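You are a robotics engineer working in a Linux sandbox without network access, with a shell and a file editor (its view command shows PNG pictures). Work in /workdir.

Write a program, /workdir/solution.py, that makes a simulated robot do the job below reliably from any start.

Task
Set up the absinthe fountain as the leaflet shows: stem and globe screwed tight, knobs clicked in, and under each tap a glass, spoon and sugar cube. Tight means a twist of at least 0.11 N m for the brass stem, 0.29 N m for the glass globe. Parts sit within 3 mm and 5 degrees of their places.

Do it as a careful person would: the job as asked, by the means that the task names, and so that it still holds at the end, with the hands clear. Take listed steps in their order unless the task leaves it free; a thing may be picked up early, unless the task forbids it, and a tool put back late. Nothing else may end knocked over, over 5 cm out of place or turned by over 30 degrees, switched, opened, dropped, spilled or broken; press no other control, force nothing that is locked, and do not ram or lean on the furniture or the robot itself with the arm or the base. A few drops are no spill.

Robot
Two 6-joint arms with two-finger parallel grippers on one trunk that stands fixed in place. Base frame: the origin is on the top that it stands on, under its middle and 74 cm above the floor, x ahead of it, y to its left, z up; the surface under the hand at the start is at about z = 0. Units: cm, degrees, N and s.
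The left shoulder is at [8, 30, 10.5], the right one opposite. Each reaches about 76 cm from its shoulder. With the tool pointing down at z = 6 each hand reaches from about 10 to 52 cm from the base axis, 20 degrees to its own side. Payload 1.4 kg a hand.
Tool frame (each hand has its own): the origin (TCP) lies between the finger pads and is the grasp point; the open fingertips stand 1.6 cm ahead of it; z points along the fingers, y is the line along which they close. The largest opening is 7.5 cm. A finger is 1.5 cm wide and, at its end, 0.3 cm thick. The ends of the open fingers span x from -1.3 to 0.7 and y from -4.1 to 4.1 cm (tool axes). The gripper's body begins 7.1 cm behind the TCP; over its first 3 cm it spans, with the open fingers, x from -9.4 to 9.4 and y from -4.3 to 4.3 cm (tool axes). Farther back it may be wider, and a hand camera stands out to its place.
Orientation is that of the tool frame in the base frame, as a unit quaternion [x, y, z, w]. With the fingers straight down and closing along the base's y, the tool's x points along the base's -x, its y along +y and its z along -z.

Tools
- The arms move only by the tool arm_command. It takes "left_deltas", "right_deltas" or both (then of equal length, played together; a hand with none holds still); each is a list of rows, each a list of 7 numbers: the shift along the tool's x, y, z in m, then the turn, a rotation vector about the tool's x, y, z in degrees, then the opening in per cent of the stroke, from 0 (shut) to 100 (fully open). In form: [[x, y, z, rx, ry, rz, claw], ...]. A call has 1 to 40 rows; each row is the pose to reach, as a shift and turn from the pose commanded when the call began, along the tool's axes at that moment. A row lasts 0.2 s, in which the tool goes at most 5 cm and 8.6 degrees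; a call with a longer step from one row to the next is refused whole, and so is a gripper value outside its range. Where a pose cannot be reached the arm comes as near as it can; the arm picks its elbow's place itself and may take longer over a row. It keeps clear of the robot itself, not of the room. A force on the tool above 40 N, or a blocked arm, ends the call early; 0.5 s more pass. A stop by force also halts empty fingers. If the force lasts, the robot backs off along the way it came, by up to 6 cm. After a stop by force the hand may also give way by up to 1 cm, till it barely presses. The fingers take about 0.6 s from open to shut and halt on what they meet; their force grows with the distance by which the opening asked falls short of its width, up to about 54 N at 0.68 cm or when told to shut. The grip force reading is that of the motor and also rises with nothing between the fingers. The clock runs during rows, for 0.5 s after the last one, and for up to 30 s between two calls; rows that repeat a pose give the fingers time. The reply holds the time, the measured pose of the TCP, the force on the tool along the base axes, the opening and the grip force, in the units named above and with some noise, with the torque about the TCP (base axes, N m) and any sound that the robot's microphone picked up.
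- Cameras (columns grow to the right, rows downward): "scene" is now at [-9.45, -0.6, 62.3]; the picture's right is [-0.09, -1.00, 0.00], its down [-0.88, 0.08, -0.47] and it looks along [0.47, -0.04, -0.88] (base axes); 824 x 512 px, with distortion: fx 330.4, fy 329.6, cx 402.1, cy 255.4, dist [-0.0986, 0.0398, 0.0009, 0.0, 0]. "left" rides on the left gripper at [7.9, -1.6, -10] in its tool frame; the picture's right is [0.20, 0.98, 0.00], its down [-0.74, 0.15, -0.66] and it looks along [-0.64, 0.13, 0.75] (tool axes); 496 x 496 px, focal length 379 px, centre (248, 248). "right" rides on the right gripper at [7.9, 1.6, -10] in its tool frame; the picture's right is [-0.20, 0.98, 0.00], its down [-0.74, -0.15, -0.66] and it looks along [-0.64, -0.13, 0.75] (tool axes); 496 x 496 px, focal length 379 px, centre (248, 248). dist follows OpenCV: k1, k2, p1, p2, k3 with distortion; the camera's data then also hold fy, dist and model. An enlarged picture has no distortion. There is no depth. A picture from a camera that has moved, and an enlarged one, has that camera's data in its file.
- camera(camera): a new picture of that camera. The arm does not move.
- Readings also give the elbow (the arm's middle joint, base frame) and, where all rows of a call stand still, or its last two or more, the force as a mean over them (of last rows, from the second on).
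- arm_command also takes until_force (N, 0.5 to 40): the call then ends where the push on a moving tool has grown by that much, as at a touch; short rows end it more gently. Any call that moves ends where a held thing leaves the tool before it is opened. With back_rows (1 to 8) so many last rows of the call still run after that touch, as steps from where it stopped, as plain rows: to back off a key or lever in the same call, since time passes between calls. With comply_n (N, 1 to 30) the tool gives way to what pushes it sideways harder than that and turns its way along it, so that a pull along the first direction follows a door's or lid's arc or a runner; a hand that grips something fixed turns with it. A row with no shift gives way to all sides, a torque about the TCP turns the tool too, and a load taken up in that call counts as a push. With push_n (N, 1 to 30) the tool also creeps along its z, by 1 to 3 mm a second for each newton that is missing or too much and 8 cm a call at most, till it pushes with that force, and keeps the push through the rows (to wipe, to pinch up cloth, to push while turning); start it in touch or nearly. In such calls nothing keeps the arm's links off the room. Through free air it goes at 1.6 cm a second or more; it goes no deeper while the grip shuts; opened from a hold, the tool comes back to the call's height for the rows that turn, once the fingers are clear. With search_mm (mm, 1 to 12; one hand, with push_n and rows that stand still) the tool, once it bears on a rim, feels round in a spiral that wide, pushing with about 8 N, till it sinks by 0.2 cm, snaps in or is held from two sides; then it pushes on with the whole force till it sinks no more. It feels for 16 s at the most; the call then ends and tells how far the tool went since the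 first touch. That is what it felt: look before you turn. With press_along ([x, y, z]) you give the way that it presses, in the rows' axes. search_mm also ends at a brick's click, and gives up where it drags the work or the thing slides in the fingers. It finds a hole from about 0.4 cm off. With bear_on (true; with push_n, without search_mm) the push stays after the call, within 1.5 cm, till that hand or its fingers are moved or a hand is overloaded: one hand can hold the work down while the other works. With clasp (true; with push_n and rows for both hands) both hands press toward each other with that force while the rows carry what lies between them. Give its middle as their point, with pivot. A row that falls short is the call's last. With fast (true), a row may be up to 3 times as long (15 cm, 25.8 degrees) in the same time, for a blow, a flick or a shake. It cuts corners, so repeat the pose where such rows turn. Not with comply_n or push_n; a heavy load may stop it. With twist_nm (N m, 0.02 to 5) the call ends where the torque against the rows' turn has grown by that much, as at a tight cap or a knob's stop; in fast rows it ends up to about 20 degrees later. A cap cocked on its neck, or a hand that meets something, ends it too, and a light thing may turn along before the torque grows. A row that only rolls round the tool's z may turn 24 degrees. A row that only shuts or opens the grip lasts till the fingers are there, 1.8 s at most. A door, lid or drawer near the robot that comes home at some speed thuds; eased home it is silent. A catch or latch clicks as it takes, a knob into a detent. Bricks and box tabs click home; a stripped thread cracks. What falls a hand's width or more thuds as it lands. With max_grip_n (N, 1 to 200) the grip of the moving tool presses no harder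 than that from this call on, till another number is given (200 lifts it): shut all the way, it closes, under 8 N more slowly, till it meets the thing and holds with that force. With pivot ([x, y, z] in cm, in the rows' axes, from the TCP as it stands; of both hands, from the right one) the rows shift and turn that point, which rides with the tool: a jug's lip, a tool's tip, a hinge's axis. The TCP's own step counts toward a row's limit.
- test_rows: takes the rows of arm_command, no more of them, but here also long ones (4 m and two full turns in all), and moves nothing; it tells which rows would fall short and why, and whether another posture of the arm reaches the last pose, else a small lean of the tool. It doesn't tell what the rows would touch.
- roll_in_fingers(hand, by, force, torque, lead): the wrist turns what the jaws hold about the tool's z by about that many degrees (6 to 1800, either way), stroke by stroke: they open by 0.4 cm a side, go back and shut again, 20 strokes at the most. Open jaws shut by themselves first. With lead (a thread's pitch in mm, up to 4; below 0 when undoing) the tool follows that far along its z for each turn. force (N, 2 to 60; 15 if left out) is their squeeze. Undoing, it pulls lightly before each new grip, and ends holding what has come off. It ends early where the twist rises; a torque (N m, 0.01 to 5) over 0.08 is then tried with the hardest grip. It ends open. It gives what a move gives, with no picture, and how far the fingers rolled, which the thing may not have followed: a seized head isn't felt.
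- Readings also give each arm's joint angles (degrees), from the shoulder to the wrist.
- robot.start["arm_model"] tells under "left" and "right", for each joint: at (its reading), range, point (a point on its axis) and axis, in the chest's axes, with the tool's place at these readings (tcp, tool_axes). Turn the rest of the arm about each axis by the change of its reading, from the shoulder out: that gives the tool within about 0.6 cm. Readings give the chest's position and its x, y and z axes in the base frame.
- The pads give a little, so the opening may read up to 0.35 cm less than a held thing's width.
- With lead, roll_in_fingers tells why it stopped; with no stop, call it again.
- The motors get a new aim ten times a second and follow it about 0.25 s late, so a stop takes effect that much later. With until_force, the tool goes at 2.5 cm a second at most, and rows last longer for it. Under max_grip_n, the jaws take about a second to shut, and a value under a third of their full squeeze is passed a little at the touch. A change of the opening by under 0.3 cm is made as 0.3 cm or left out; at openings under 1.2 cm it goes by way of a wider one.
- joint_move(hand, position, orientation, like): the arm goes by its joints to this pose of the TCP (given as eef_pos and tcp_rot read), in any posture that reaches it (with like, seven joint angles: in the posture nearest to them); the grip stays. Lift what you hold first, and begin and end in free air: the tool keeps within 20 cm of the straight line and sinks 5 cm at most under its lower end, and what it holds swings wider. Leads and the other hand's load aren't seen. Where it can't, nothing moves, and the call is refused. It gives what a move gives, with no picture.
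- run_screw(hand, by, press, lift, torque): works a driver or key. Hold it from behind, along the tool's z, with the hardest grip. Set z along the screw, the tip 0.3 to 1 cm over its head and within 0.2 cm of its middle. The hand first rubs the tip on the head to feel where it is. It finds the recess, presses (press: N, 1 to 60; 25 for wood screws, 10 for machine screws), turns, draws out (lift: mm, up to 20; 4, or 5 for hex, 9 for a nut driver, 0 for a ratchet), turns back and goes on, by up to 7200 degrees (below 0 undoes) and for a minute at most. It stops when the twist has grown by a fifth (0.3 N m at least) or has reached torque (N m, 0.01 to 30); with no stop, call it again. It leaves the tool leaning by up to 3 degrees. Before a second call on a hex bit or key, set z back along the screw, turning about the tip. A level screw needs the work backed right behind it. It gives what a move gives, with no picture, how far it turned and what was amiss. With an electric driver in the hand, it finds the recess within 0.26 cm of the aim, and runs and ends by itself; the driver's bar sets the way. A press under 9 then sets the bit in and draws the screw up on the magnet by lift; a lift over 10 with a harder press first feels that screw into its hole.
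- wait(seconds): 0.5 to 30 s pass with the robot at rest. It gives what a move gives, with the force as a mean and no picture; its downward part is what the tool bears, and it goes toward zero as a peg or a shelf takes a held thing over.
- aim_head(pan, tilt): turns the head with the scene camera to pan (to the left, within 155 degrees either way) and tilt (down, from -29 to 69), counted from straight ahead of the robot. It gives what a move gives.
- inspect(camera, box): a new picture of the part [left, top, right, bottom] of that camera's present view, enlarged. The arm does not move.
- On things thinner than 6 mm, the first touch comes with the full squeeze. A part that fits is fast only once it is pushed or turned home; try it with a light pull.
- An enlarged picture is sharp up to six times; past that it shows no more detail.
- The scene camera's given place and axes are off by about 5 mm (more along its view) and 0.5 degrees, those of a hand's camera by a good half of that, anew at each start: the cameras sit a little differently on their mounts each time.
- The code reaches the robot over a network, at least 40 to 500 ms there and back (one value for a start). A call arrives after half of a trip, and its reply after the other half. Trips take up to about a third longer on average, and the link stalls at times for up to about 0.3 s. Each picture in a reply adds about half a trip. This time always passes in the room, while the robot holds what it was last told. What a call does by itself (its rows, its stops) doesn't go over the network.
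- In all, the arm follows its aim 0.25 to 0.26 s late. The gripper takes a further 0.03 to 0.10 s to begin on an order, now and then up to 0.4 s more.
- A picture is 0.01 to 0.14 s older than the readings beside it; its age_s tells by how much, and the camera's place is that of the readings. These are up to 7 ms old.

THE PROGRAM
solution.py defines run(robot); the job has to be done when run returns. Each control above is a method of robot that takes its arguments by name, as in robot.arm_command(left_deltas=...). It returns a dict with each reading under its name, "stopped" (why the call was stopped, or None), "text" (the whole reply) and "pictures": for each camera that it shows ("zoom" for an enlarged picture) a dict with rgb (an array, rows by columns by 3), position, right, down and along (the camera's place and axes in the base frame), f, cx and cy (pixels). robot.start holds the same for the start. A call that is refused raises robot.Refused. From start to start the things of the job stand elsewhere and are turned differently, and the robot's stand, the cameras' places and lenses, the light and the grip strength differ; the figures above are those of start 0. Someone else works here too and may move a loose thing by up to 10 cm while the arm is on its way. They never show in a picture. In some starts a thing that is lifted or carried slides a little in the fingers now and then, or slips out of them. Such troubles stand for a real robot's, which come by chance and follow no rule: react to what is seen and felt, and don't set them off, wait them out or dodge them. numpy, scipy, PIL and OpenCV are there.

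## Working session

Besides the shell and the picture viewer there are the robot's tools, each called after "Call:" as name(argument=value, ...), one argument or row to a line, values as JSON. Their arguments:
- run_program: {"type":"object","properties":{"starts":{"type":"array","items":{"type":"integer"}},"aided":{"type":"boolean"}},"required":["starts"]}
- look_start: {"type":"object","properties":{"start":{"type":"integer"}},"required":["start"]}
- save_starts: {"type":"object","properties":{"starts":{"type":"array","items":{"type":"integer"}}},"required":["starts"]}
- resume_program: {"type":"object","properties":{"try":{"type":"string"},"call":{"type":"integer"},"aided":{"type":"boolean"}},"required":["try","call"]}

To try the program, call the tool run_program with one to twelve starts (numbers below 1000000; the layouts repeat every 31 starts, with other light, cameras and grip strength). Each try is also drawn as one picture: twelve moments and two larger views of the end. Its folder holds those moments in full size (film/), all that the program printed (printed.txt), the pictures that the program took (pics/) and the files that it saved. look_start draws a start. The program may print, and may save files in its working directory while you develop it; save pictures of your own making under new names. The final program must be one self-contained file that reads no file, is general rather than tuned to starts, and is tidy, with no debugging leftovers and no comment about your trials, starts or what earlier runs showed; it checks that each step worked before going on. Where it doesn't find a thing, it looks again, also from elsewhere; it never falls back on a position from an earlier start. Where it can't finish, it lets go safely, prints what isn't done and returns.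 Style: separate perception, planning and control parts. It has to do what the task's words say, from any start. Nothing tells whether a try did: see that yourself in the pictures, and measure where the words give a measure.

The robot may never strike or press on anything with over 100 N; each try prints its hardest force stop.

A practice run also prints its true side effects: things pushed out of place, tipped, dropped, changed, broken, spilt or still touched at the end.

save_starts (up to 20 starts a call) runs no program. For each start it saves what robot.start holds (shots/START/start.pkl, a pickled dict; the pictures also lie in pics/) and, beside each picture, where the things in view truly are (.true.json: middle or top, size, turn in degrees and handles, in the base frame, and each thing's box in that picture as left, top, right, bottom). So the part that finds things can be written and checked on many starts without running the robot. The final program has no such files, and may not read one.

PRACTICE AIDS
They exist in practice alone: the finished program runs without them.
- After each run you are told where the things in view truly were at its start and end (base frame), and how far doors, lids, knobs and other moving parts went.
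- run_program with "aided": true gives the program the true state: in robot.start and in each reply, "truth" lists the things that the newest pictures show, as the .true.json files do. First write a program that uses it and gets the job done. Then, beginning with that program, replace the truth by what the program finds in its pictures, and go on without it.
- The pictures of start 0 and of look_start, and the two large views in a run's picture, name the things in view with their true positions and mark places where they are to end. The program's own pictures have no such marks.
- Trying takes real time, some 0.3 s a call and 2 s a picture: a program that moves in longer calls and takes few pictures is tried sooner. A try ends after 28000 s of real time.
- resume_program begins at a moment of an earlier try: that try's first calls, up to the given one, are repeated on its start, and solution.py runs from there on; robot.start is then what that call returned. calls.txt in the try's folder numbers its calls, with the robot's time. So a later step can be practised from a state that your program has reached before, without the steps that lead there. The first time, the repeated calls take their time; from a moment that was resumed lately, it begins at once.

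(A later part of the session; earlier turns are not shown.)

```bash
cd /workdir; cat src/00_head.py src/10_geometry.py src/20_shapes.py
```

```text
"""Sets up the absinthe fountain with a two-armed robot.

The file has five parts: geometry, the shapes of the things, perception (outlines of known
shapes fitted to pictures), planning (kinematics, clearance, grasps, paths) and control (moves
steered by the cameras), followed by the leaflet's steps. Units are cm, degrees and N.
"""
import collections
import functools
import itertools
import math

import cv2
import numpy as np
from scipy.sparse.csgraph import dijkstra
from scipy.spatial import ConvexHull
from scipy.spatial.transform import Rotation


# ------------------------------------------------------------------------------------------------
# Geometry
# ------------------------------------------------------------------------------------------------

UP = np.array([0.0, 0.0, 1.0])


def spin(axis, degrees):
    """4x4 turn about coordinate axis 0, 1 or 2; an array of angles gives an array of turns."""
    angle = np.radians(degrees)
    i, j = (axis + 1) % 3, (axis + 2) % 3
    T = np.zeros(np.shape(angle) + (4, 4))
    T[..., axis, axis] = T[..., 3, 3] = 1
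    T[..., i, i] = T[..., j, j] = np.cos(angle)
    T[..., j, i] = np.sin(angle)
    T[..., i, j] = -np.sin(angle)
    return T


def rot_x(degrees):
    return spin(0, degrees)


def rot_y(degrees):
    return spin(1, degrees)


def rot_z(degrees):
    return spin(2, degrees)


def shift(x, y, z):
    T = np.zeros(np.broadcast(x, y, z).shape + (4, 4)) + np.eye(4)
    T[..., 0, 3], T[..., 1, 3], T[..., 2, 3] = x, y, z
    return T


def pose_of(rotation, position):
    T = np.eye(4)
    T[:3, :3], T[:3, 3] = rotation, position
    return T


def inverse(T):
    return np.linalg.inv(T)


def apply(T, points):
    """Carries points by one pose or by a stack of poses."""
    points = np.asarray(points, float)
    if T.ndim == 2:
        return points @ T[:3, :3].T + T[:3, 3]
    return points @ np.swapaxes(T[..., :3, :3], -1, -2) + T[..., None, :3, 3]


def from_twist(twist):
    """Pose from a shift and a rotation vector in radians."""
    return pose_of(cv2.Rodrigues(np.array(twist[3:], float))[0], twist[:3])


def to_twist(T):
    return np.concatenate([T[:3, 3], Rotation.from_matrix(T[:3, :3]).as_rotvec()])


def gap(A, B):
    """Distance and angle between two poses."""
    cosine = (np.sum(A[:3, :3] * B[:3, :3]) - 1) / 2
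    return norm(A[:3, 3] - B[:3, 3]), math.degrees(math.acos(min(1.0, max(-1.0, cosine))))


def norm(v):
    return np.linalg.norm(v, axis=-1)


def unit(v):
    v = np.asarray(v, float)
    return v / np.maximum(norm(v), 1e-12)[..., None]


def wrap(degrees, period=360):
    return (degrees + period / 2) % period - period / 2


def heading(v):
    return math.degrees(math.atan2(v[1], v[0]))


def lean(T):
    """Angle between a pose's z axis and the vertical."""
    return math.degrees(math.acos(min(1.0, max(-1.0, T[2, 2]))))


def straight(A, B, step=2.0, turn=6.0):
    """Poses along the straight way from A (left out) to B."""
    twist = to_twist(inverse(A) @ B)
    count = int(max(norm(twist[:3]) / step, math.degrees(norm(twist[3:])) / turn)) + 1
    return [A @ from_twist(twist * i / count) for i in range(1, count + 1)]


# ------------------------------------------------------------------------------------------------
# Shapes
# ------------------------------------------------------------------------------------------------

# How the inside of an outline differs from what lies round it, as weights on log(R, G, B).
TINTS = {
    "none": (0.0, 0.0, 0.0),
    "brass": (0.45, 0.45, -0.9),
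    "green": (-0.75, 0.85, -0.1),
    "white": (0.0, 0.35, 0.65),
    "steel": (-0.7, 0.1, 0.9),
    "clear": (-0.8, 0.0, 0.8),
    "dark": (-0.6, -0.4, -0.1),
    "wood": (0.7, 0.4, -0.4),
}
TINT_INDEX = {name: i for i, name in enumerate(TINTS)}
TINT_TABLE = np.array(list(TINTS.values()))
COMPASS = unit([way for way in itertools.product((-1, 0, 1), repeat=3) if any(way)])


class Convex:
    """A convex solid, kept as half spaces."""

    def __init__(self, points):
        hull = ConvexHull(points)
        self.corners = hull.points[hull.vertices]
        self.planes = np.unique(hull.equations.round(4), axis=0)
        bevels = np.column_stack([COMPASS, -(self.corners @ COMPASS.T).max(0)])
        self.bevelled = np.vstack([self.planes, bevels]).T
        self.centre = (self.corners.min(0) + self.corners.max(0)) / 2
        self.radius = norm(self.corners - self.centre).max()

    def hides(self, points, eye):
        """Which of the points lie behind this solid as seen from the eye."""
        rays = eye - points
        along = np.clip(((self.centre - points) * rays).sum(1) / (rays * rays).sum(1), 0, 1)
        hidden = norm(points + along[:, None] * rays - self.centre) < self.radius
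        if hidden.any():
            height = points[hidden] @ self.planes[:, :3].T + self.planes[:, 3] + 0.03
            rate = rays[hidden] @ self.planes[:, :3].T
            rate[np.abs(rate) < 1e-9] = 1e-9
            enter = np.where(rate < 0, -height / rate, 0).max(1)
            leave = np.where(rate > 0, -height / rate, 1).min(1)
            hidden[hidden] = np.maximum(enter, 0) < np.minimum(leave, 1)
        return hidden


def box_corners(x, y, z):
    return np.array(list(itertools.product(x, y, z)), float)


def rod(a, b, radius, far_radius=None, sides=10):
    """Corners of a many-sided rod from a to b."""
    a, b = np.array(a, float), np.array(b, float)
    axis = unit(b - a)
    u = unit(np.cross(axis, [1, 0, 0] if abs(axis[0]) < 0.9 else [0, 1, 0]))
    angle = np.arange(sides) * 2 * np.pi / sides
    ring = np.outer(np.cos(angle), u) + np.outer(np.sin(angle), np.cross(axis, u))
    return np.vstack([a + radius * ring, b + (radius if far_radius is None else far_radius) * ring])


class Shape:
    """A rigid shape: its edges, its turned surfaces and the convex solids that fill it."""

    def __init__(self, spacing=0.12):
        self.spacing = spacing
        self.edges = np.zeros((0, 14))   # point, tangent, two face normals, tint, kind
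        self.lathes = []
        self.solids = []

    def _add_edges(self, points, tangent, first, second, tint, kind):
        columns = [np.broadcast_to(c, points.shape) for c in (points, tangent, first, second)]
        tail = np.broadcast_to([TINT_INDEX[tint], kind], (len(points), 2))
        self.edges = np.vstack([self.edges, np.hstack(columns + [tail])])

    def _add_line(self, a, b, first, second, tint, kind):
        count = round(norm(b - a) / self.spacing)
        if count:
            share = (np.arange(count)[:, None] + 0.5) / count
            self._add_edges(a + share * (b - a), unit(b - a), first, second, tint, kind)

    def solid(self, points):
        self.solids.append(Convex(points))
        return self

    def lathe(self, profile, tint, at=np.eye(4), filled=True, ends=True):
        """A turned surface. The (radius, height) profile runs upward along the outside."""
        profile = np.array(profile, float)
        self.lathes.append((profile, at, TINT_INDEX[tint]))
        steps = unit(np.diff(profile, axis=0))
        normals = np.column_stack([steps[:, 1], -steps[:, 0]])
        for i in range(1, len(profile) - 1) if ends else ():
            (radius, height), before, after = profile[i], normals[i - 1], normals[i]
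            convex = before[0] * after[1] - before[1] * after[0] > 0
            sharp = before @ after < math.cos(math.radians(50))
            angle = np.linspace(0, 2 * np.pi, max(12, int(6.3 * radius / self.spacing)), False)
            out = np.column_stack([np.cos(angle), np.sin(angle), 0 * angle])
            turned = [v @ at[:3, :3].T for v in (np.cross(UP, out), before[0] * out + before[1] * UP,
                                                 after[0] * out + after[1] * UP)]
            if convex or sharp:
                self._add_edges(apply(at, radius * out + height * UP), *turned, tint,
                                convex + 2 * sharp)
        for (r0, z0), (r1, z1) in zip(profile, profile[1:]) if filled else ():
            if z1 > z0 + 0.05:
                self.solid(apply(at, rod([0, 0, z0], [0, 0, z1], max(r0, 0.01), max(r1, 0.01), 12)))
        return self

    def plate(self, outline, low, high, tint):
        """A flat piece with a counter-clockwise outline, or a slot with a clockwise one."""
        ring = np.column_stack([outline, np.zeros(len(outline))])
        sides = np.cross(unit(np.roll(ring, -1, 0) - ring), UP)
        for a, b, side, before in zip(ring, np.roll(ring, -1, 0), sides, np.roll(sides, 1, 0)):
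            self._add_line(a + high * UP, b + high * UP, side, UP, tint, 3)
            self._add_line(a + low * UP, b + low * UP, side, -UP, tint, 3)
            self._add_line(a + low * UP, a + high * UP, side, before, tint, 3)
        return self

    def block(self, points, tint):
        """The convex body round the points."""
        hull = ConvexHull(points)
        for i, (corners, others) in enumerate(zip(hull.simplices, hull.neighbors)):
            for k, j in enumerate(others):
                first, second = hull.equations[i, :3], hull.equations[j, :3]
                if j > i and first @ second < 0.9999:
                    a, b = hull.points[np.delete(corners, k)]
                    self._add_line(a, b, first, second, tint, 1 + 2 * (first @ second < 0.6))
        return self.solid(points)

    def loft(self, sections, tint):
        """A body through counter-clockwise cross sections, given from its root to its free end."""
        sections = np.array(sections, float)
        for low, high in zip(sections, sections[1:]):
            across = np.roll(low + high, -1, 0) - (low + high)
            sides = unit(np.cross(across, high - low + np.roll(high - low, -1, 0)))
            for a, b, side, before in zip(low, high, sides, np.roll(sides, 1, 0)):
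                self._add_line(a, b, side, before, tint, 1)
            self.solid(np.vstack([low, high]))
        for a, b, side in zip(high, np.roll(high, -1, 0), sides):
            self._add_line(a, b, side, UP, tint, 1)
        return self

    def corners(self):
        return np.vstack([solid.corners for solid in self.solids])

    def bounds(self):
        return np.array([self.corners.min(0), self.corners.max(0)])

    def skin(self):
        """Points spread thinly through the shape."""
        points = np.vstack([self.corners] + [(s.corners[:, None] * k + s.corners * (1 - k)).reshape(-1, 3)
                                             for s in self.solids for k in (0.25, 0.5)])
        cell = max(0.8, min(self.bounds[1] - self.bounds[0]) / 4)
        return points[np.unique(np.round(points / cell), axis=0, return_index=True)[1]]

    def distance(self, points):
        """From points to the shape; never more than the true distance, and below zero inside."""
        return np.min([(points @ s.bevelled[:3] + s.bevelled[3]).max(-1) for s in self.solids], 0)

    def outline(self, eye):
        """Edges as seen from the eye: points, tangents, outward ways, tints, and which are rims."""
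        e = self.edges
        sight = eye - e[:, :3]
        first, second = (sight * e[:, 6:9]).sum(1) > 0, (sight * e[:, 9:12]).sum(1) > 0
        rim = (first != second) & (e[:, 13] % 2 == 1)
        keep = rim | (first & second & (e[:, 13] >= 2))
        e = e[keep]
        rows = [np.column_stack([e[:, :6], e[:, 6:9] + e[:, 9:12], e[:, 12], rim[keep]])]
        for profile, at, tint in self.lathes:
            x, y, z = apply(inverse(at), eye)
            for a, b in zip(profile, profile[1:]):
                count = round(norm(b - a) / self.spacing)
                nr, nz = unit([b[1] - a[1], a[0] - b[0]])
                if not count or nr < 0.05:
                    continue
                cosine = (a[0] - nz / nr * (z - a[1])) / max(math.hypot(x, y), 1e-6)
                for side in (1, -1) if abs(cosine) < 1 else ():
                    angle = math.atan2(y, x) + side * math.acos(cosine)
                    plane = np.array([[math.cos(angle), math.sin(angle), 0], UP]) @ at[:3, :3].T
                    row = np.empty((count, 11))
                    share = (np.arange(count)[:, None] + 0.5) / count
                    row[:, :3] = (a + share * (b - a)) @ plane + at[:3, 3]
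                    row[:, 3:] = [*(unit(b - a) @ plane), *(np.array([nr, nz]) @ plane), tint, 1]
                    rows.append(row)
        return np.vstack(rows)


def mirrored(half):
    """Counter-clockwise outline from its right half, given from the bottom up."""
    return half + [(-x, y) for x, y in reversed(half)]


def rounded_box(x, y, z, radius):
    inner = box_corners(*[(a + radius, b - radius) for a, b in (x, y, z)])
    return (inner[:, None] + radius * COMPASS).reshape(-1, 3)


SLAB_TOP, BOSS_TOP, STUD_TOP = 2.12, 4.0, 5.1  # heights on the base
RING_X = 9.8                                   # rings, from the base's middle
STEM_COLLAR, STEM_TOP = 12.25, 16.3
HUB_HEIGHT, SOCKET_X, SOCKET_TOP = 3.0, 7.5, 2.4
KNOB_PIN, KNOB_HEIGHT = 1.4, 3.6
GLASS_HEIGHT, GLOBE_HEIGHT, LID_PLUG = 10.05, 11.2, 0.7
SPOON_THICKNESS, CUBE_SIZE = 0.2, 1.6
REST_HEIGHT, DISH_FLOOR = 1.6, 0.4


def base_shape():
    top = SLAB_TOP
    shape = Shape(0.2).block(rounded_box((-14, 14), (-5.75, 5.75), (0.3, top), 0.2), "white")
    shape.lathe([(0, top), (3.58, top), (3.58, 2.4), (1.82, 3.18), (1.6, BOSS_TOP), (0, BOSS_TOP)], "brass")
    shape.lathe([(0.35, BOSS_TOP), (0.35, STUD_TOP), (0, STUD_TOP)], "brass")
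    for x in (-RING_X, RING_X):
        shape.lathe([(2.9, top), (3.2, top), (3.2, 2.5), (2.9, 2.5), (2.9, top), (3.2, top)], "brass",
                    shift(x, 0, 0), filled=False)
    return shape


def stem_shape():
    return Shape().lathe([(0, 0), (1.58, 0), (1.49, 1.35), (0.89, 2.25), (1.22, 5.1), (1.21, 9.5),
                          (0.88, 11.05), (1.47, 11.77), (1.47, STEM_COLLAR), (0.58, STEM_COLLAR),
                          (0.58, 15.1), (0.36, 15.25), (0.36, STEM_TOP), (0, STEM_TOP)], "brass")


def crossarm_shape():
    shape = Shape().lathe([(0, 0), (1.64, 0), (1.64, HUB_HEIGHT), (0.61, HUB_HEIGHT), (0.61, 2.5)], "brass")
    for turn in (rot_z(0), rot_z(180)):
        shape.lathe([(0, 0.2), (0.55, 0.2), (0.99, 0.6), (0.99, SOCKET_TOP), (0.46, SOCKET_TOP),
                     (0.46, 2)], "brass", turn @ shift(SOCKET_X, 0, 0))
        tube = turn @ shift(0, 0, 1.2) @ rot_y(90)
        shape.lathe([(0.48, 1.6), (0.48, SOCKET_X - 1)], "brass", tube, ends=False)
        shape.lathe([(0.28, SOCKET_X + 1), (0.28, 9.5)], "brass", tube, ends=False)
        shape.lathe([(0, 0.25), (0.28, 0.25), (0.28, 0.9)], "brass", turn @ shift(RING_X, 0, 0))
    return shape


def knob_shape():
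    shape = Shape(0.06)
    shape.lathe([(0, 0), (0.28, 0), (0.38, 0.17), (0.38, KNOB_PIN), (0.78, KNOB_PIN), (0.78, 1.8),
                 (0.7, 1.8)], "brass")
    return shape.lathe([(0.7, 1.8), (0.87, 2.15), (0.86, 3.3), (0.65, 3.55), (0, KNOB_HEIGHT)], "green")


def glass_shape():
    return Shape().lathe([(0, 0), (2.48, 0), (2.48, 0.3), (0.76, 0.92), (0.72, 2.5), (1.18, 3.3),
                          (1.87, 4.1), (2.1, 5.5), (2.5, 7.8), (2.9, GLASS_HEIGHT),
                          (0, GLASS_HEIGHT)], "green")


def globe_shape():
    shape = Shape().lathe([(0, 0), (2.12, 0), (1.9, 1.6), (1.5, 1.6)], "brass")
    shape.lathe([(1.9, 1.6), (3.1, 2.2), (3.9, 2.9), (4.3, 3.6), (4.77, 5.4), (4.72, 6.3), (4.15, 7.9),
                 (3.5, 8.5), (2.54, 9.2), (2.54, 9.7)], "clear")
    return shape.lathe([(2.5, 9.7), (2.68, 9.7), (2.68, GLOBE_HEIGHT), (0, GLOBE_HEIGHT)], "brass")


def lid_shape():
    return Shape(0.1).lathe([(0, 0), (2.22, 0), (2.22, LID_PLUG), (2.8, LID_PLUG), (2.8, 1.0),
                             (1.7, 1.7), (0.5, 2.1), (0.78, 2.55), (0.75, 3.5), (0.54, 3.8), (0, 3.8)],
                            "brass")


def spoon_shape():
    """The origin is under the middle of the slots; the tip points along y."""
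    handle = [(0.3, -8.92), (0.54, -8.6), (0.4, -4.0)]
    blade = [(0.4, -4.0), (1.7, -3.1), (1.78, -2.7), (1.52, 2.4), (1.35, 2.8), (0.15, 4.17)]
    shape = Shape(0.1).plate(mirrored(handle + blade[1:]), 0, SPOON_THICKNESS, "steel")
    for x, y in itertools.product((-0.9, 0, 0.9), (-1.8, -0.1, 1.6)):
        slot = [(x - 0.13, y - 0.6), (x - 0.13, y + 0.6), (x + 0.13, y + 0.6), (x + 0.13, y - 0.6)]
        shape.plate(slot, SPOON_THICKNESS - 0.01, SPOON_THICKNESS, "none")
    for half in (handle, blade):
        shape.solid([(x, y, z) for x, y in mirrored(half) for z in (0, SPOON_THICKNESS)])
    return shape


def cube_shape():
    return Shape(0.08).block(box_corners((-0.78, 0.78), (-0.78, 0.78), (0.02, 1.58)), "white")


def rest_shape():
    shape = Shape(0.15).block(box_corners((-3.4, 3.4), (-0.5, 0.5), (0, 0.8)), "wood")
    for x in (-3.9, 3.9):
        shape.block(box_corners((x - 0.5, x + 0.5), (-4.8, 4.8), (0, REST_HEIGHT)), "wood")
    return shape


def dish_shape():
    half = [(4.3, -3.5), (4.8, -3.3), (5, -2.8), (5, 2.8), (4.8, 3.3), (4.3, 3.5)]
    shape = Shape(0.15).plate(mirrored(half), 0, 0.8, "dark")
    for x, y, z in (((-5, 5), (-3.5, 3.5), DISH_FLOOR), ((-5, 5), (-3.5, -3), 0.8), ((-5, 5), (3, 3.5), 0.8),
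                    ((-5, -4.5), (-3.5, 3.5), 0.8), ((4.5, 5), (-3.5, 3.5), 0.8)):
        shape.solid(box_corners(x, y, (0, z)))
    return shape


def leaflet_shape():
    """The board faces toward -x; the origin is under the middle of its lower edge."""
    shape = Shape(0.5).block([(x, y, z) for x, z in ((0, 0.3), (0.2, 0.2), (13.4, 26.5), (13.6, 26.4))
                              for y in (-21, 21)], "white")
    return shape.solid([(x, y, z) for x, z in ((1, 0), (19.3, 0), (14, 26)) for y in (-20.8, 20.8)])


def pick_block_shape():
    shape = Shape(0.25).block(box_corners((-10, 10), (-2.25, 2.25), (0, 2.6)), "wood")
    return shape.solid(box_corners((-9, 9), (-0.9, 0.9), (2.6, 13.2)))


SHAPES = {"base": base_shape(), "stem": stem_shape(), "crossarm": crossarm_shape(),
          "knob": knob_shape(), "glass": glass_shape(), "globe": globe_shape(), "lid": lid_shape(),
          "spoon": spoon_shape(), "cube": cube_shape(), "rest": rest_shape(), "dish": dish_shape(),
          "block": Shape(0.15).block(box_corners((-5, 5), (-1.8, 1.8), (0, 2)), "wood"),
          "leaflet": leaflet_shape(), "pick block": pick_block_shape()}



def resting_poses(shape, leans):
    """Poses in which a shape lies on the table, on the faces of its hull nearest to these leans."""
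    planes, poses = ConvexHull(shape.corners).equations, []
    for degrees in leans:
        down = -rot_y(degrees)[2, :3]
        down = planes[(planes[:, :3] @ down).argmax(), :3]
        pose = rot_y(math.degrees(math.atan2(math.hypot(*down[:2]), -down[2])))
        middle = apply(pose, shape.bounds.mean(0))
        poses.append(shift(-middle[0], -middle[1], -apply(pose, shape.corners)[:, 2].min()) @ pose)
    return poses


# How each part may lie on the table; the first way is the usual one.
RESTS = {kind: resting_poses(SHAPES[kind], leans) for kind, leans in {
    "stem": (90, 0), "knob": (90,), "glass": (0, 90), "spoon": (0,), "cube": (0,), "crossarm": (0,),
    "globe": (0,), "lid": (0,)}.items()}

# Cross sections of a finger in the tool frame: z, the two limits of x, and the two limits of y
# counted from the gripping face.
FINGER = np.array([[-6.5, 0.78, -9.4, 0.6, 2.7], [-5, 0.78, -6.7, 0.42, 2.3], [-3, 0.79, -4.41, 0.19, 1.47],
                   [-1.5, 0.8, -3.08, 0.1, 0.8], [0, 0.76, -1.72, 0.01, 0.53], [1, 0.76, -0.85, 0, 0.34],
                   [1.6, 0.7, -0.35, 0.01, 0.28]])
OPENING = 7.5


@functools.cache
def fingers_shape(width):
    shape = Shape(0.1)
    for side in (1, -1):
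        shape.loft([[(x, side * (width / 2 + y), z) for x, y in ((a, c), (a, d), (b, d), (b, c))][::side]
                    for z, a, b, c, d in FINGER[1:]], "dark")
    return shape


@functools.cache
def finger_balls(width):
    """Balls (x, y, z, radius) that fill both fingers."""
    balls = []
    for z in (1.45, 1.0, 0.5, -0.1, -0.9, -1.8, -2.9, -4.1, -5.4):
        front, back, inner, outer = (np.interp(z, FINGER[:, 0], FINGER[:, i]) for i in range(1, 5))
        radius = (outer - inner) / 2
        for x in np.linspace(front - radius, back + radius, int((front - back) / (3.2 * radius)) + 1):
            balls += [(x, side * (width / 2 + inner + radius), z, radius) for side in (1, -1)]
    return np.array(balls)


def hand_balls(side):
    """Balls that fill the gripper's body, its motor and its camera."""
    body = [(x, y, -7.8, 1.8) for x in (-8.2, -5.6, -3, -0.4) for y in (-4, -1.4, 1.4, 4)]
    motor = [(-4.4, 0, z, 3.6) for z in (-11.5, -14.5, -17.5, -20)] + [(-8.3, 0, -10.2, 2)]
    stalk = [(x, -0.15 * side * (x + 2), -12.3, 1.1) for x in (0.5, 2.8, 5.1)]
    return np.array(body + motor + stalk + [(8.7, -1.75 * side, -11.3, 2.5)])


PALM = Shape().solid(box_corners((-9.4, 0.9), (-5, 5), (-9, -6.2))).solid(rod((-4.4, 0, -9), (-4.4, 0, -20), 3.2))


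def lens_mount_shape(side):
    shape = Shape().solid(rod((-1.6, 0, -12.5), (7, -1.5 * side, -12), 0.7))
    return shape.solid(rod((8.7, -1.75 * side, -13.2), (8.7, -1.75 * side, -9.8), 2))


# The links of an arm as rods in their own frames: link, one end, the other end, radius.
LINKS = [(1, (0, 0, 0), (0, 0, 26.4), 4.3), (2, (0, 0, 0), (-6, 0, 3), 4.8),
         (2, (-6, 0, 0), (-6, 0, 24.5), 3.8), (3, (0, 0, 0), (0, 0, 7.4), 4.3)]
PEDESTAL = Shape().solid(rod((0, 0, -10.5), (0, 0, 4), 5.5)).solid(box_corners((-6, 6), (-10, 10), (-10.5, -9)))
```

```bash
cd /workdir; cat src/30_vision.py
```

```text
# ------------------------------------------------------------------------------------------------
# Perception: fitting outlines to pictures
# ------------------------------------------------------------------------------------------------

def scatter(spread, at=np.eye(4)):
    """Covariance of a pose from spreads (cm, then degrees) along and about the axes of `at`."""
    spread = np.repeat(spread, 3) if len(spread) == 2 else np.array(spread, float)
    R = at[:3, :3]
    carry = np.block([[R, np.cross(at[:3, 3], R.T).T], [0 * R, R]])
    carry = carry * np.maximum(spread * np.repeat([1, np.pi / 180], 3), 1e-5)
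    return carry @ carry.T


class Frame:
    """A pose relative to a parent frame. With a spread (cm and degrees) a fit may change it."""

    def __init__(self, pose=np.eye(4), spread=None, parent=None):
        self.parent = parent
        self.reset(pose, spread)

    def reset(self, pose=None, spread=None):
        self.pose = self.expected = self.pose if pose is None else pose
        self.posterior = self.covariance = scatter(spread) if np.ndim(spread) == 1 else spread

    @property
    def world(self):
        return self.pose if self.parent is None else self.parent.world @ self.pose

    def chain(self):
        """The frames that a fit may change, from this one up."""
        above = self.parent.chain() if self.parent else []
        return above if self.covariance is None else [self] + above


class Thing:
    """A shape at a frame."""

    def __init__(self, kind, frame, shape=None):
        self.kind, self.frame, self.shape = kind, frame, shape or SHAPES[kind]

    @property
    def pose(self):
        return self.frame.world

    @property
    def position(self):
        return self.frame.world[:3, 3]

    @property
    def middle(self):
        return apply(self.pose, self.shape.bounds.mean(0))

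    def corners(self):
        return apply(self.pose, self.shape.corners)


def stand(thing, pose, slide, turn, parent=None):
    """Says that a thing rests at about this pose: it may be off sideways and about the vertical."""
    thing.frame.parent = parent
    thing.frame.reset(pose if parent is None else inverse(parent.world) @ pose)
    level = inverse(pose) @ shift(*thing.middle)
    thing.frame.reset(spread=scatter((slide, slide, 0.02, 0.15, 0.15, turn), level))


def camera_pose(picture):
    axes = np.column_stack([picture["right"], picture["down"], picture["along"]])
    u, _, v = np.linalg.svd(axes)
    return pose_of(u @ v, picture["position"])


class View:
    """A picture without distortion, taken from a camera frame."""

    def __init__(self, picture, frame, blockers=()):
        self.frame, self.blockers = frame, list(blockers)
        self.rgb = np.ascontiguousarray(picture["rgb"])
        self.f, self.centre = float(picture["f"]), np.array([picture["cx"], picture["cy"]], float)
        self.size = np.array(self.rgb.shape[1::-1])
        self._blurred, self._slopes = {}, {}

    def blurred(self, sigma):
        if sigma not in self._blurred:
            self._blurred[sigma] = cv2.GaussianBlur(self.rgb.astype(np.float32), (0, 0), sigma)
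        return self._blurred[sigma]

    def project(self, points):
        """Pixels and depths of points."""
        local = apply(inverse(self.frame.world), points)
        depth = local[..., 2]
        return self.f * local[..., :2] / np.maximum(depth, 1e-3)[..., None] + self.centre, depth

    def pixel_rates(self, points):
        """How the pixels of points change as the points move: one 2x3 matrix a point."""
        pixels, depth = self.project(points)
        axes = self.frame.world[:3, :3].T
        rates = self.f * axes[:2] - (pixels - self.centre)[:, :, None] * axes[2]
        return rates / np.maximum(depth, 1e-3)[:, None, None]

    def inside(self, pixels, margin=0):
        return ((pixels > margin) & (pixels < self.size - margin)).all(-1)

    def on_level(self, pixels, height):
        """Where the rays through pixels meet a level plane."""
        T = self.frame.world
        flat = (np.asarray(pixels, float) - self.centre) / self.f
        rays = np.concatenate([flat, np.ones(flat.shape[:-1] + (1,))], -1) @ T[:3, :3].T
        return T[:3, 3] + rays * (height - T[2, 3]) / np.minimum(rays[..., 2:], -1e-3)

    def sample(self, image, pixels):
        spots = (pixels - 0.5).astype(np.float32)
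        return cv2.remap(image, spots[..., 0], spots[..., 1], cv2.INTER_LINEAR,
                         borderMode=cv2.BORDER_REPLICATE)

    def slopes(self, tint, sigma):
        """Gradient of a tint across the picture, squashed to lengths under one."""
        if (tint, sigma) not in self._slopes:
            weights = TINT_TABLE[tint] if tint else np.full(3, 0.33)
            level = np.log(self.blurred(1.0) + 20) @ weights.astype(np.float32)
            slope = np.dstack([cv2.Sobel(level, cv2.CV_32F, *d, scale=1 / 8) for d in ((1, 0), (0, 1))])
            length = np.sqrt((slope * slope).sum(2, keepdims=True))
            slope *= length / (length * length + 0.022 ** 2)
            slope = cv2.GaussianBlur(slope, (0, 0), sigma) * (0.6 + 0.45 * sigma)
            self._slopes[tint, sigma] = slope / np.maximum(1, norm(slope))[..., None]
        return self._slopes[tint, sigma]

    def edge_strength(self, pixels, normals, tints, sigma):
        """How well the picture shows edges with these outward normals at these pixels."""
        strength = np.zeros(pixels.shape[:-1], np.float32)
        for tint in np.unique(tints):
            chosen = tints == tint
            slope = self.sample(self.slopes(tint, sigma), pixels[:, chosen])
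            across = -(slope * normals[..., chosen, :]).sum(-1)
            lengthwise = np.abs(slope[..., 0] * normals[..., chosen, 1]
                                - slope[..., 1] * normals[..., chosen, 0])
            strength[:, chosen] = np.maximum((across if tint else 0.5 * np.abs(across))
                                             - 0.7 * lengthwise, 0)
        return strength * self.inside(pixels)


def hidden_by(things, points, eye):
    hidden = np.zeros(len(points), bool)
    for thing in things:
        back = inverse(thing.pose)
        local, local_eye = apply(back, points), apply(back, eye)
        for solid in thing.shape.solids:
            hidden |= solid.hides(local, local_eye)
    return hidden


class Trace:
    """The visible outline of one thing in one view, and the picture's edges near it."""

    def __init__(self, view, thing, others, limit=260):
        self.view, self.thing = view, thing
        T, eye = thing.pose, view.frame.world[:3, 3]
        rows = thing.shape.outline(apply(inverse(T), eye))
        pixels, depth = view.project(apply(T, rows[:, :3]))
        whole = max(len(rows), 1)
        rows = rows[view.inside(pixels, 3) & (depth > 2)]
        share = len(rows) / whole
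        rows = rows[np.linspace(0, len(rows) - 1, min(len(rows), 2 * limit)).astype(int)]
        rows = rows[~hidden_by([thing], apply(T, rows[:, :3]), eye)]
        bare = max(len(rows), 1)
        blockers = [t for t in others if t is not thing] + view.blockers
        rows = rows[~hidden_by(blockers, apply(T, rows[:, :3]), eye)]
        self.visible = share * len(rows) / bare
        rows = rows[np.linspace(0, len(rows) - 1, min(len(rows), limit)).astype(int)]
        self.local, self.rim = rows[:, :3], rows[:, 10] > 0
        self.tints = np.where(self.rim, rows[:, 9], 0).astype(int)
        rates = view.pixel_rates(self.points())
        tangent = unit(np.einsum("nij,nj->ni", rates, rows[:, 3:6] @ T[:3, :3].T))
        outward = np.einsum("nij,nj->ni", rates, rows[:, 6:9] @ T[:3, :3].T)
        self.normals = tangent[:, ::-1] * [1, -1]
        self.normals *= np.where((self.normals * outward).sum(1) < 0, -1, 1)[:, None]
        self.scale = view.f / max(norm(self.points().mean(0) - eye), 1) if len(rows) else 1
        self.noise = math.hypot(0.55, 0.018 * self.scale)
        self.support = 0.0

    def __len__(self):
        return len(self.local)

    def points(self):
        return apply(self.thing.pose, self.local)

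    def find_edges(self, reach):
        """Notes the four best edges along each normal, within so many pixels."""
        step = max(1.0, reach / 24)
        offsets = np.arange(-math.ceil(reach / step) - 3, math.ceil(reach / step) + 4) * step
        self.anchors = self.view.project(self.points())[0]
        line = self.anchors[:, None] + offsets[:, None] * self.normals[:, None]
        image = self.view.blurred(0.7 if step < 1.5 else 1.5)
        side = (self.normals[:, ::-1] * [1, -1])[:, None] * step
        colours = sum(self.view.sample(image, line + k * side) for k in (-2.5, -1, 1, 2.5)) / 4
        change = (colours[:, :-2] - colours[:, 2:]) / (cv2.blur(colours, (9, 1))[:, 1:-1] + 20)
        light = change.mean(2, keepdims=True)
        strength = np.sqrt((0.55 * light[..., 0]) ** 2 + ((change - light) ** 2).sum(2))
        tinted = (change * TINT_TABLE[self.tints][:, None]).sum(2)
        strength = strength + 0.8 * np.maximum(tinted, 0)
        a, b, c = strength[:, :-2], strength[:, 1:-1], strength[:, 2:]
        fitting = np.clip(0.45 + 1.6 * tinted[:, 1:-1] / (b + 1e-6), 0.15, 1)
        quality = ((b > a) & (b >= c)) * b * b / (b * b + 0.06 ** 2) * fitting
        quality *= self.view.inside(line[:, 2:-2], 1) * np.sqrt(b / (b.max(1, keepdims=True) + 1e-6))
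        where = offsets[2:-2] + step * 0.5 * (a - c) / np.minimum(a - 2 * b + c, -1e-6)
        best = np.argsort(-quality, axis=1)[:, :4]
        self.offsets = np.take_along_axis(where, best, 1)
        self.quality = np.take_along_axis(quality, best, 1)

    def misses(self, width):
        """Distance from each outline point to its edge, and the trust in that edge."""
        moved = ((self.view.project(self.points())[0] - self.anchors) * self.normals).sum(1)
        miss = self.offsets - moved[:, None]
        likely = self.quality * np.exp(-0.5 * (miss / width) ** 2)
        total = likely.sum(1)
        return (likely * miss).sum(1) / (total + 1e-9), total / (total + 0.12)


class Fit:
    """Moves the free frames of views and things until the outlines lie on the pictures' edges.

    The pairs of view and thing are taken in turn, each searched for only as far as the earlier
    ones leave it uncertain. A pair whose outline the picture does not bear out is left out.
    """

    def __init__(self, pairs, others=(), least_support=0.45):
        self.others = list({id(t): t for t in list(others) + [t for _, t in pairs]}.values())
        frames = [f for view, thing in pairs for f in view.frame.chain() + thing.frame.chain()]
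        self.frames = list({id(f): f for f in frames}.values())
        self.prior = np.zeros((6 * len(self.frames),) * 2)
        for i, frame in enumerate(self.frames):
            self.prior[6 * i:6 * i + 6, 6 * i:6 * i + 6] = np.linalg.inv(frame.covariance)
        self.covariance = np.linalg.inv(self.prior)
        self.traces = []
        self.random = np.random.default_rng(0)
        for view, thing in pairs:
            self._take_up(view, thing, least_support)
        self.traces = [Trace(t.view, t.thing, self.others) for t in self.traces]
        self.traces = [t for t in self.traces if len(t) >= 12]
        for trace in self.traces:
            trace.find_edges(4 * trace.noise + 2)
        self._settle(self.traces, (1.6, 1.3, 1.1, 1.1))
        for i, frame in enumerate(self.frames):
            frame.posterior = self.covariance[6 * i:6 * i + 6, 6 * i:6 * i + 6]

    def support(self, thing, view=None):
        """The best share of a thing's outline that a picture bore out."""
        return max([t.support for t in self.traces if t.thing is thing and view in (None, t.view)],
                   default=0.0)

    def _rates(self, trace):
        """How the outline's pixels change with each free frame."""
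        points = trace.points()
        pixel = trace.view.pixel_rates(points)
        rates = np.zeros((len(points), 2, 6 * len(self.frames)))
        for sign, owner in ((1, trace.thing.frame), (-1, trace.view.frame)):
            for frame in owner.chain():
                T, i = frame.world, 6 * self.frames.index(frame)
                rates[:, :, i:i + 3] += sign * pixel @ T[:3, :3]
                rates[:, :, i + 3:i + 6] += sign * np.cross((points - T[:3, 3])[:, None], pixel) @ T[:3, :3]
        return rates

    def _move(self, step):
        for i, frame in enumerate(self.frames):
            frame.pose = frame.pose @ from_twist(step[6 * i:6 * i + 6])

    def _search(self, trace):
        """Tries many poses within the present uncertainty and moves to the best one."""
        pick = np.linspace(0, len(trace) - 1, min(len(trace), 110)).astype(int)
        root = np.linalg.cholesky(self.covariance + 1e-12 * np.eye(len(self.covariance)))
        rates = self._rates(trace)[pick] @ root / math.sqrt(len(pick))
        _, sizes, ways = np.linalg.svd(rates.reshape(-1, len(root)), full_matrices=False)
        used = sizes > 0.8
        if not used.any() or sizes[0] < 1.5 * trace.noise:
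            return
        sizes, ways = sizes[used], ways[used]
        moves = (rates @ ways.T * math.sqrt(len(pick))).reshape(-1, len(sizes)).T
        pixels = trace.view.project(trace.points()[pick])[0]
        best, width = np.zeros((1, len(sizes))), np.full(len(sizes), 1.25)
        sigmas = [s for s in (12, 6, 3, 1.5) if s < max(sizes[0] / 2, 2)]
        for sigma in sigmas + sigmas[-1:]:
            count = 1500 if len(best) == 1 and sizes[0] > 6 else 600
            trials = best[np.arange(count) % len(best)]
            trials[len(best):] += width * self.random.normal(size=trials[len(best):].shape)
            spots = pixels + (trials @ moves).reshape(count, -1, 2)
            score = trace.view.edge_strength(spots, trace.normals[pick], trace.tints[pick], sigma)
            score = score.mean(1) - 0.006 * (trials * trials).sum(1)
            best, width = trials[np.argsort(-score)[:12]], np.minimum(0.8 * sigma / sizes, 0.6)
        self._move(root @ ways.T @ best[0])

    def _settle(self, traces, widths):
        """Least-squares steps with edges trusted within these multiples of their noise."""
        for width in widths:
            matrix = self.prior.copy()
            drift = [to_twist(inverse(f.expected) @ f.pose) for f in self.frames]
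            pull = -self.prior @ np.concatenate(drift or [[]])
            for trace in traces:
                miss, trust = trace.misses(trace.noise * (width if trace is traces[-1] else min(width, 2)))
                trace.support = float(trust[trace.rim].mean()) if trace.rim.any() else 0.0
                rates = (self._rates(trace) * trace.normals[:, :, None]).sum(1)
                weight = trust * min(1, 40 / len(trace)) / trace.noise ** 2
                matrix += rates.T @ (weight[:, None] * rates)
                pull += rates.T @ (weight * miss)
            self.covariance = np.linalg.inv(matrix)
            self._move(self.covariance @ pull)

    def _take_up(self, view, thing, least_support):
        before, covariance = [f.pose for f in self.frames], self.covariance
        trace = Trace(view, thing, self.others)
        if len(trace) >= 12:
            self._search(trace)
        for widths in ((5, 3.5, 2.5, 2), (2.5, 1.8, 1.4, 1.2, 1.2)):
            trace = Trace(view, thing, self.others)
            if len(trace) < 12:
                break
            trace.find_edges(2.5 * widths[0] * trace.noise)
            self._settle(self.traces + [trace], widths)
        if len(trace) >= 12 and trace.support >= least_support:
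            self.traces.append(trace)
        else:
            self.covariance = covariance
            for frame, pose in zip(self.frames, before):
                frame.pose = pose


def agreement(views, thing, others):
    """The share of a thing's visible outline that the views bear out, and how much of it is visible."""
    borne = seen = 0.0
    for view in views:
        trace = Trace(view, thing, others)
        if len(trace) >= 12 and trace.rim.any():
            trace.find_edges(4 * trace.noise + 2)
            borne += trace.visible * trace.misses(1.2 * trace.noise)[1][trace.rim].mean()
            seen += trace.visible
    return borne / max(seen, 1e-6), seen
```

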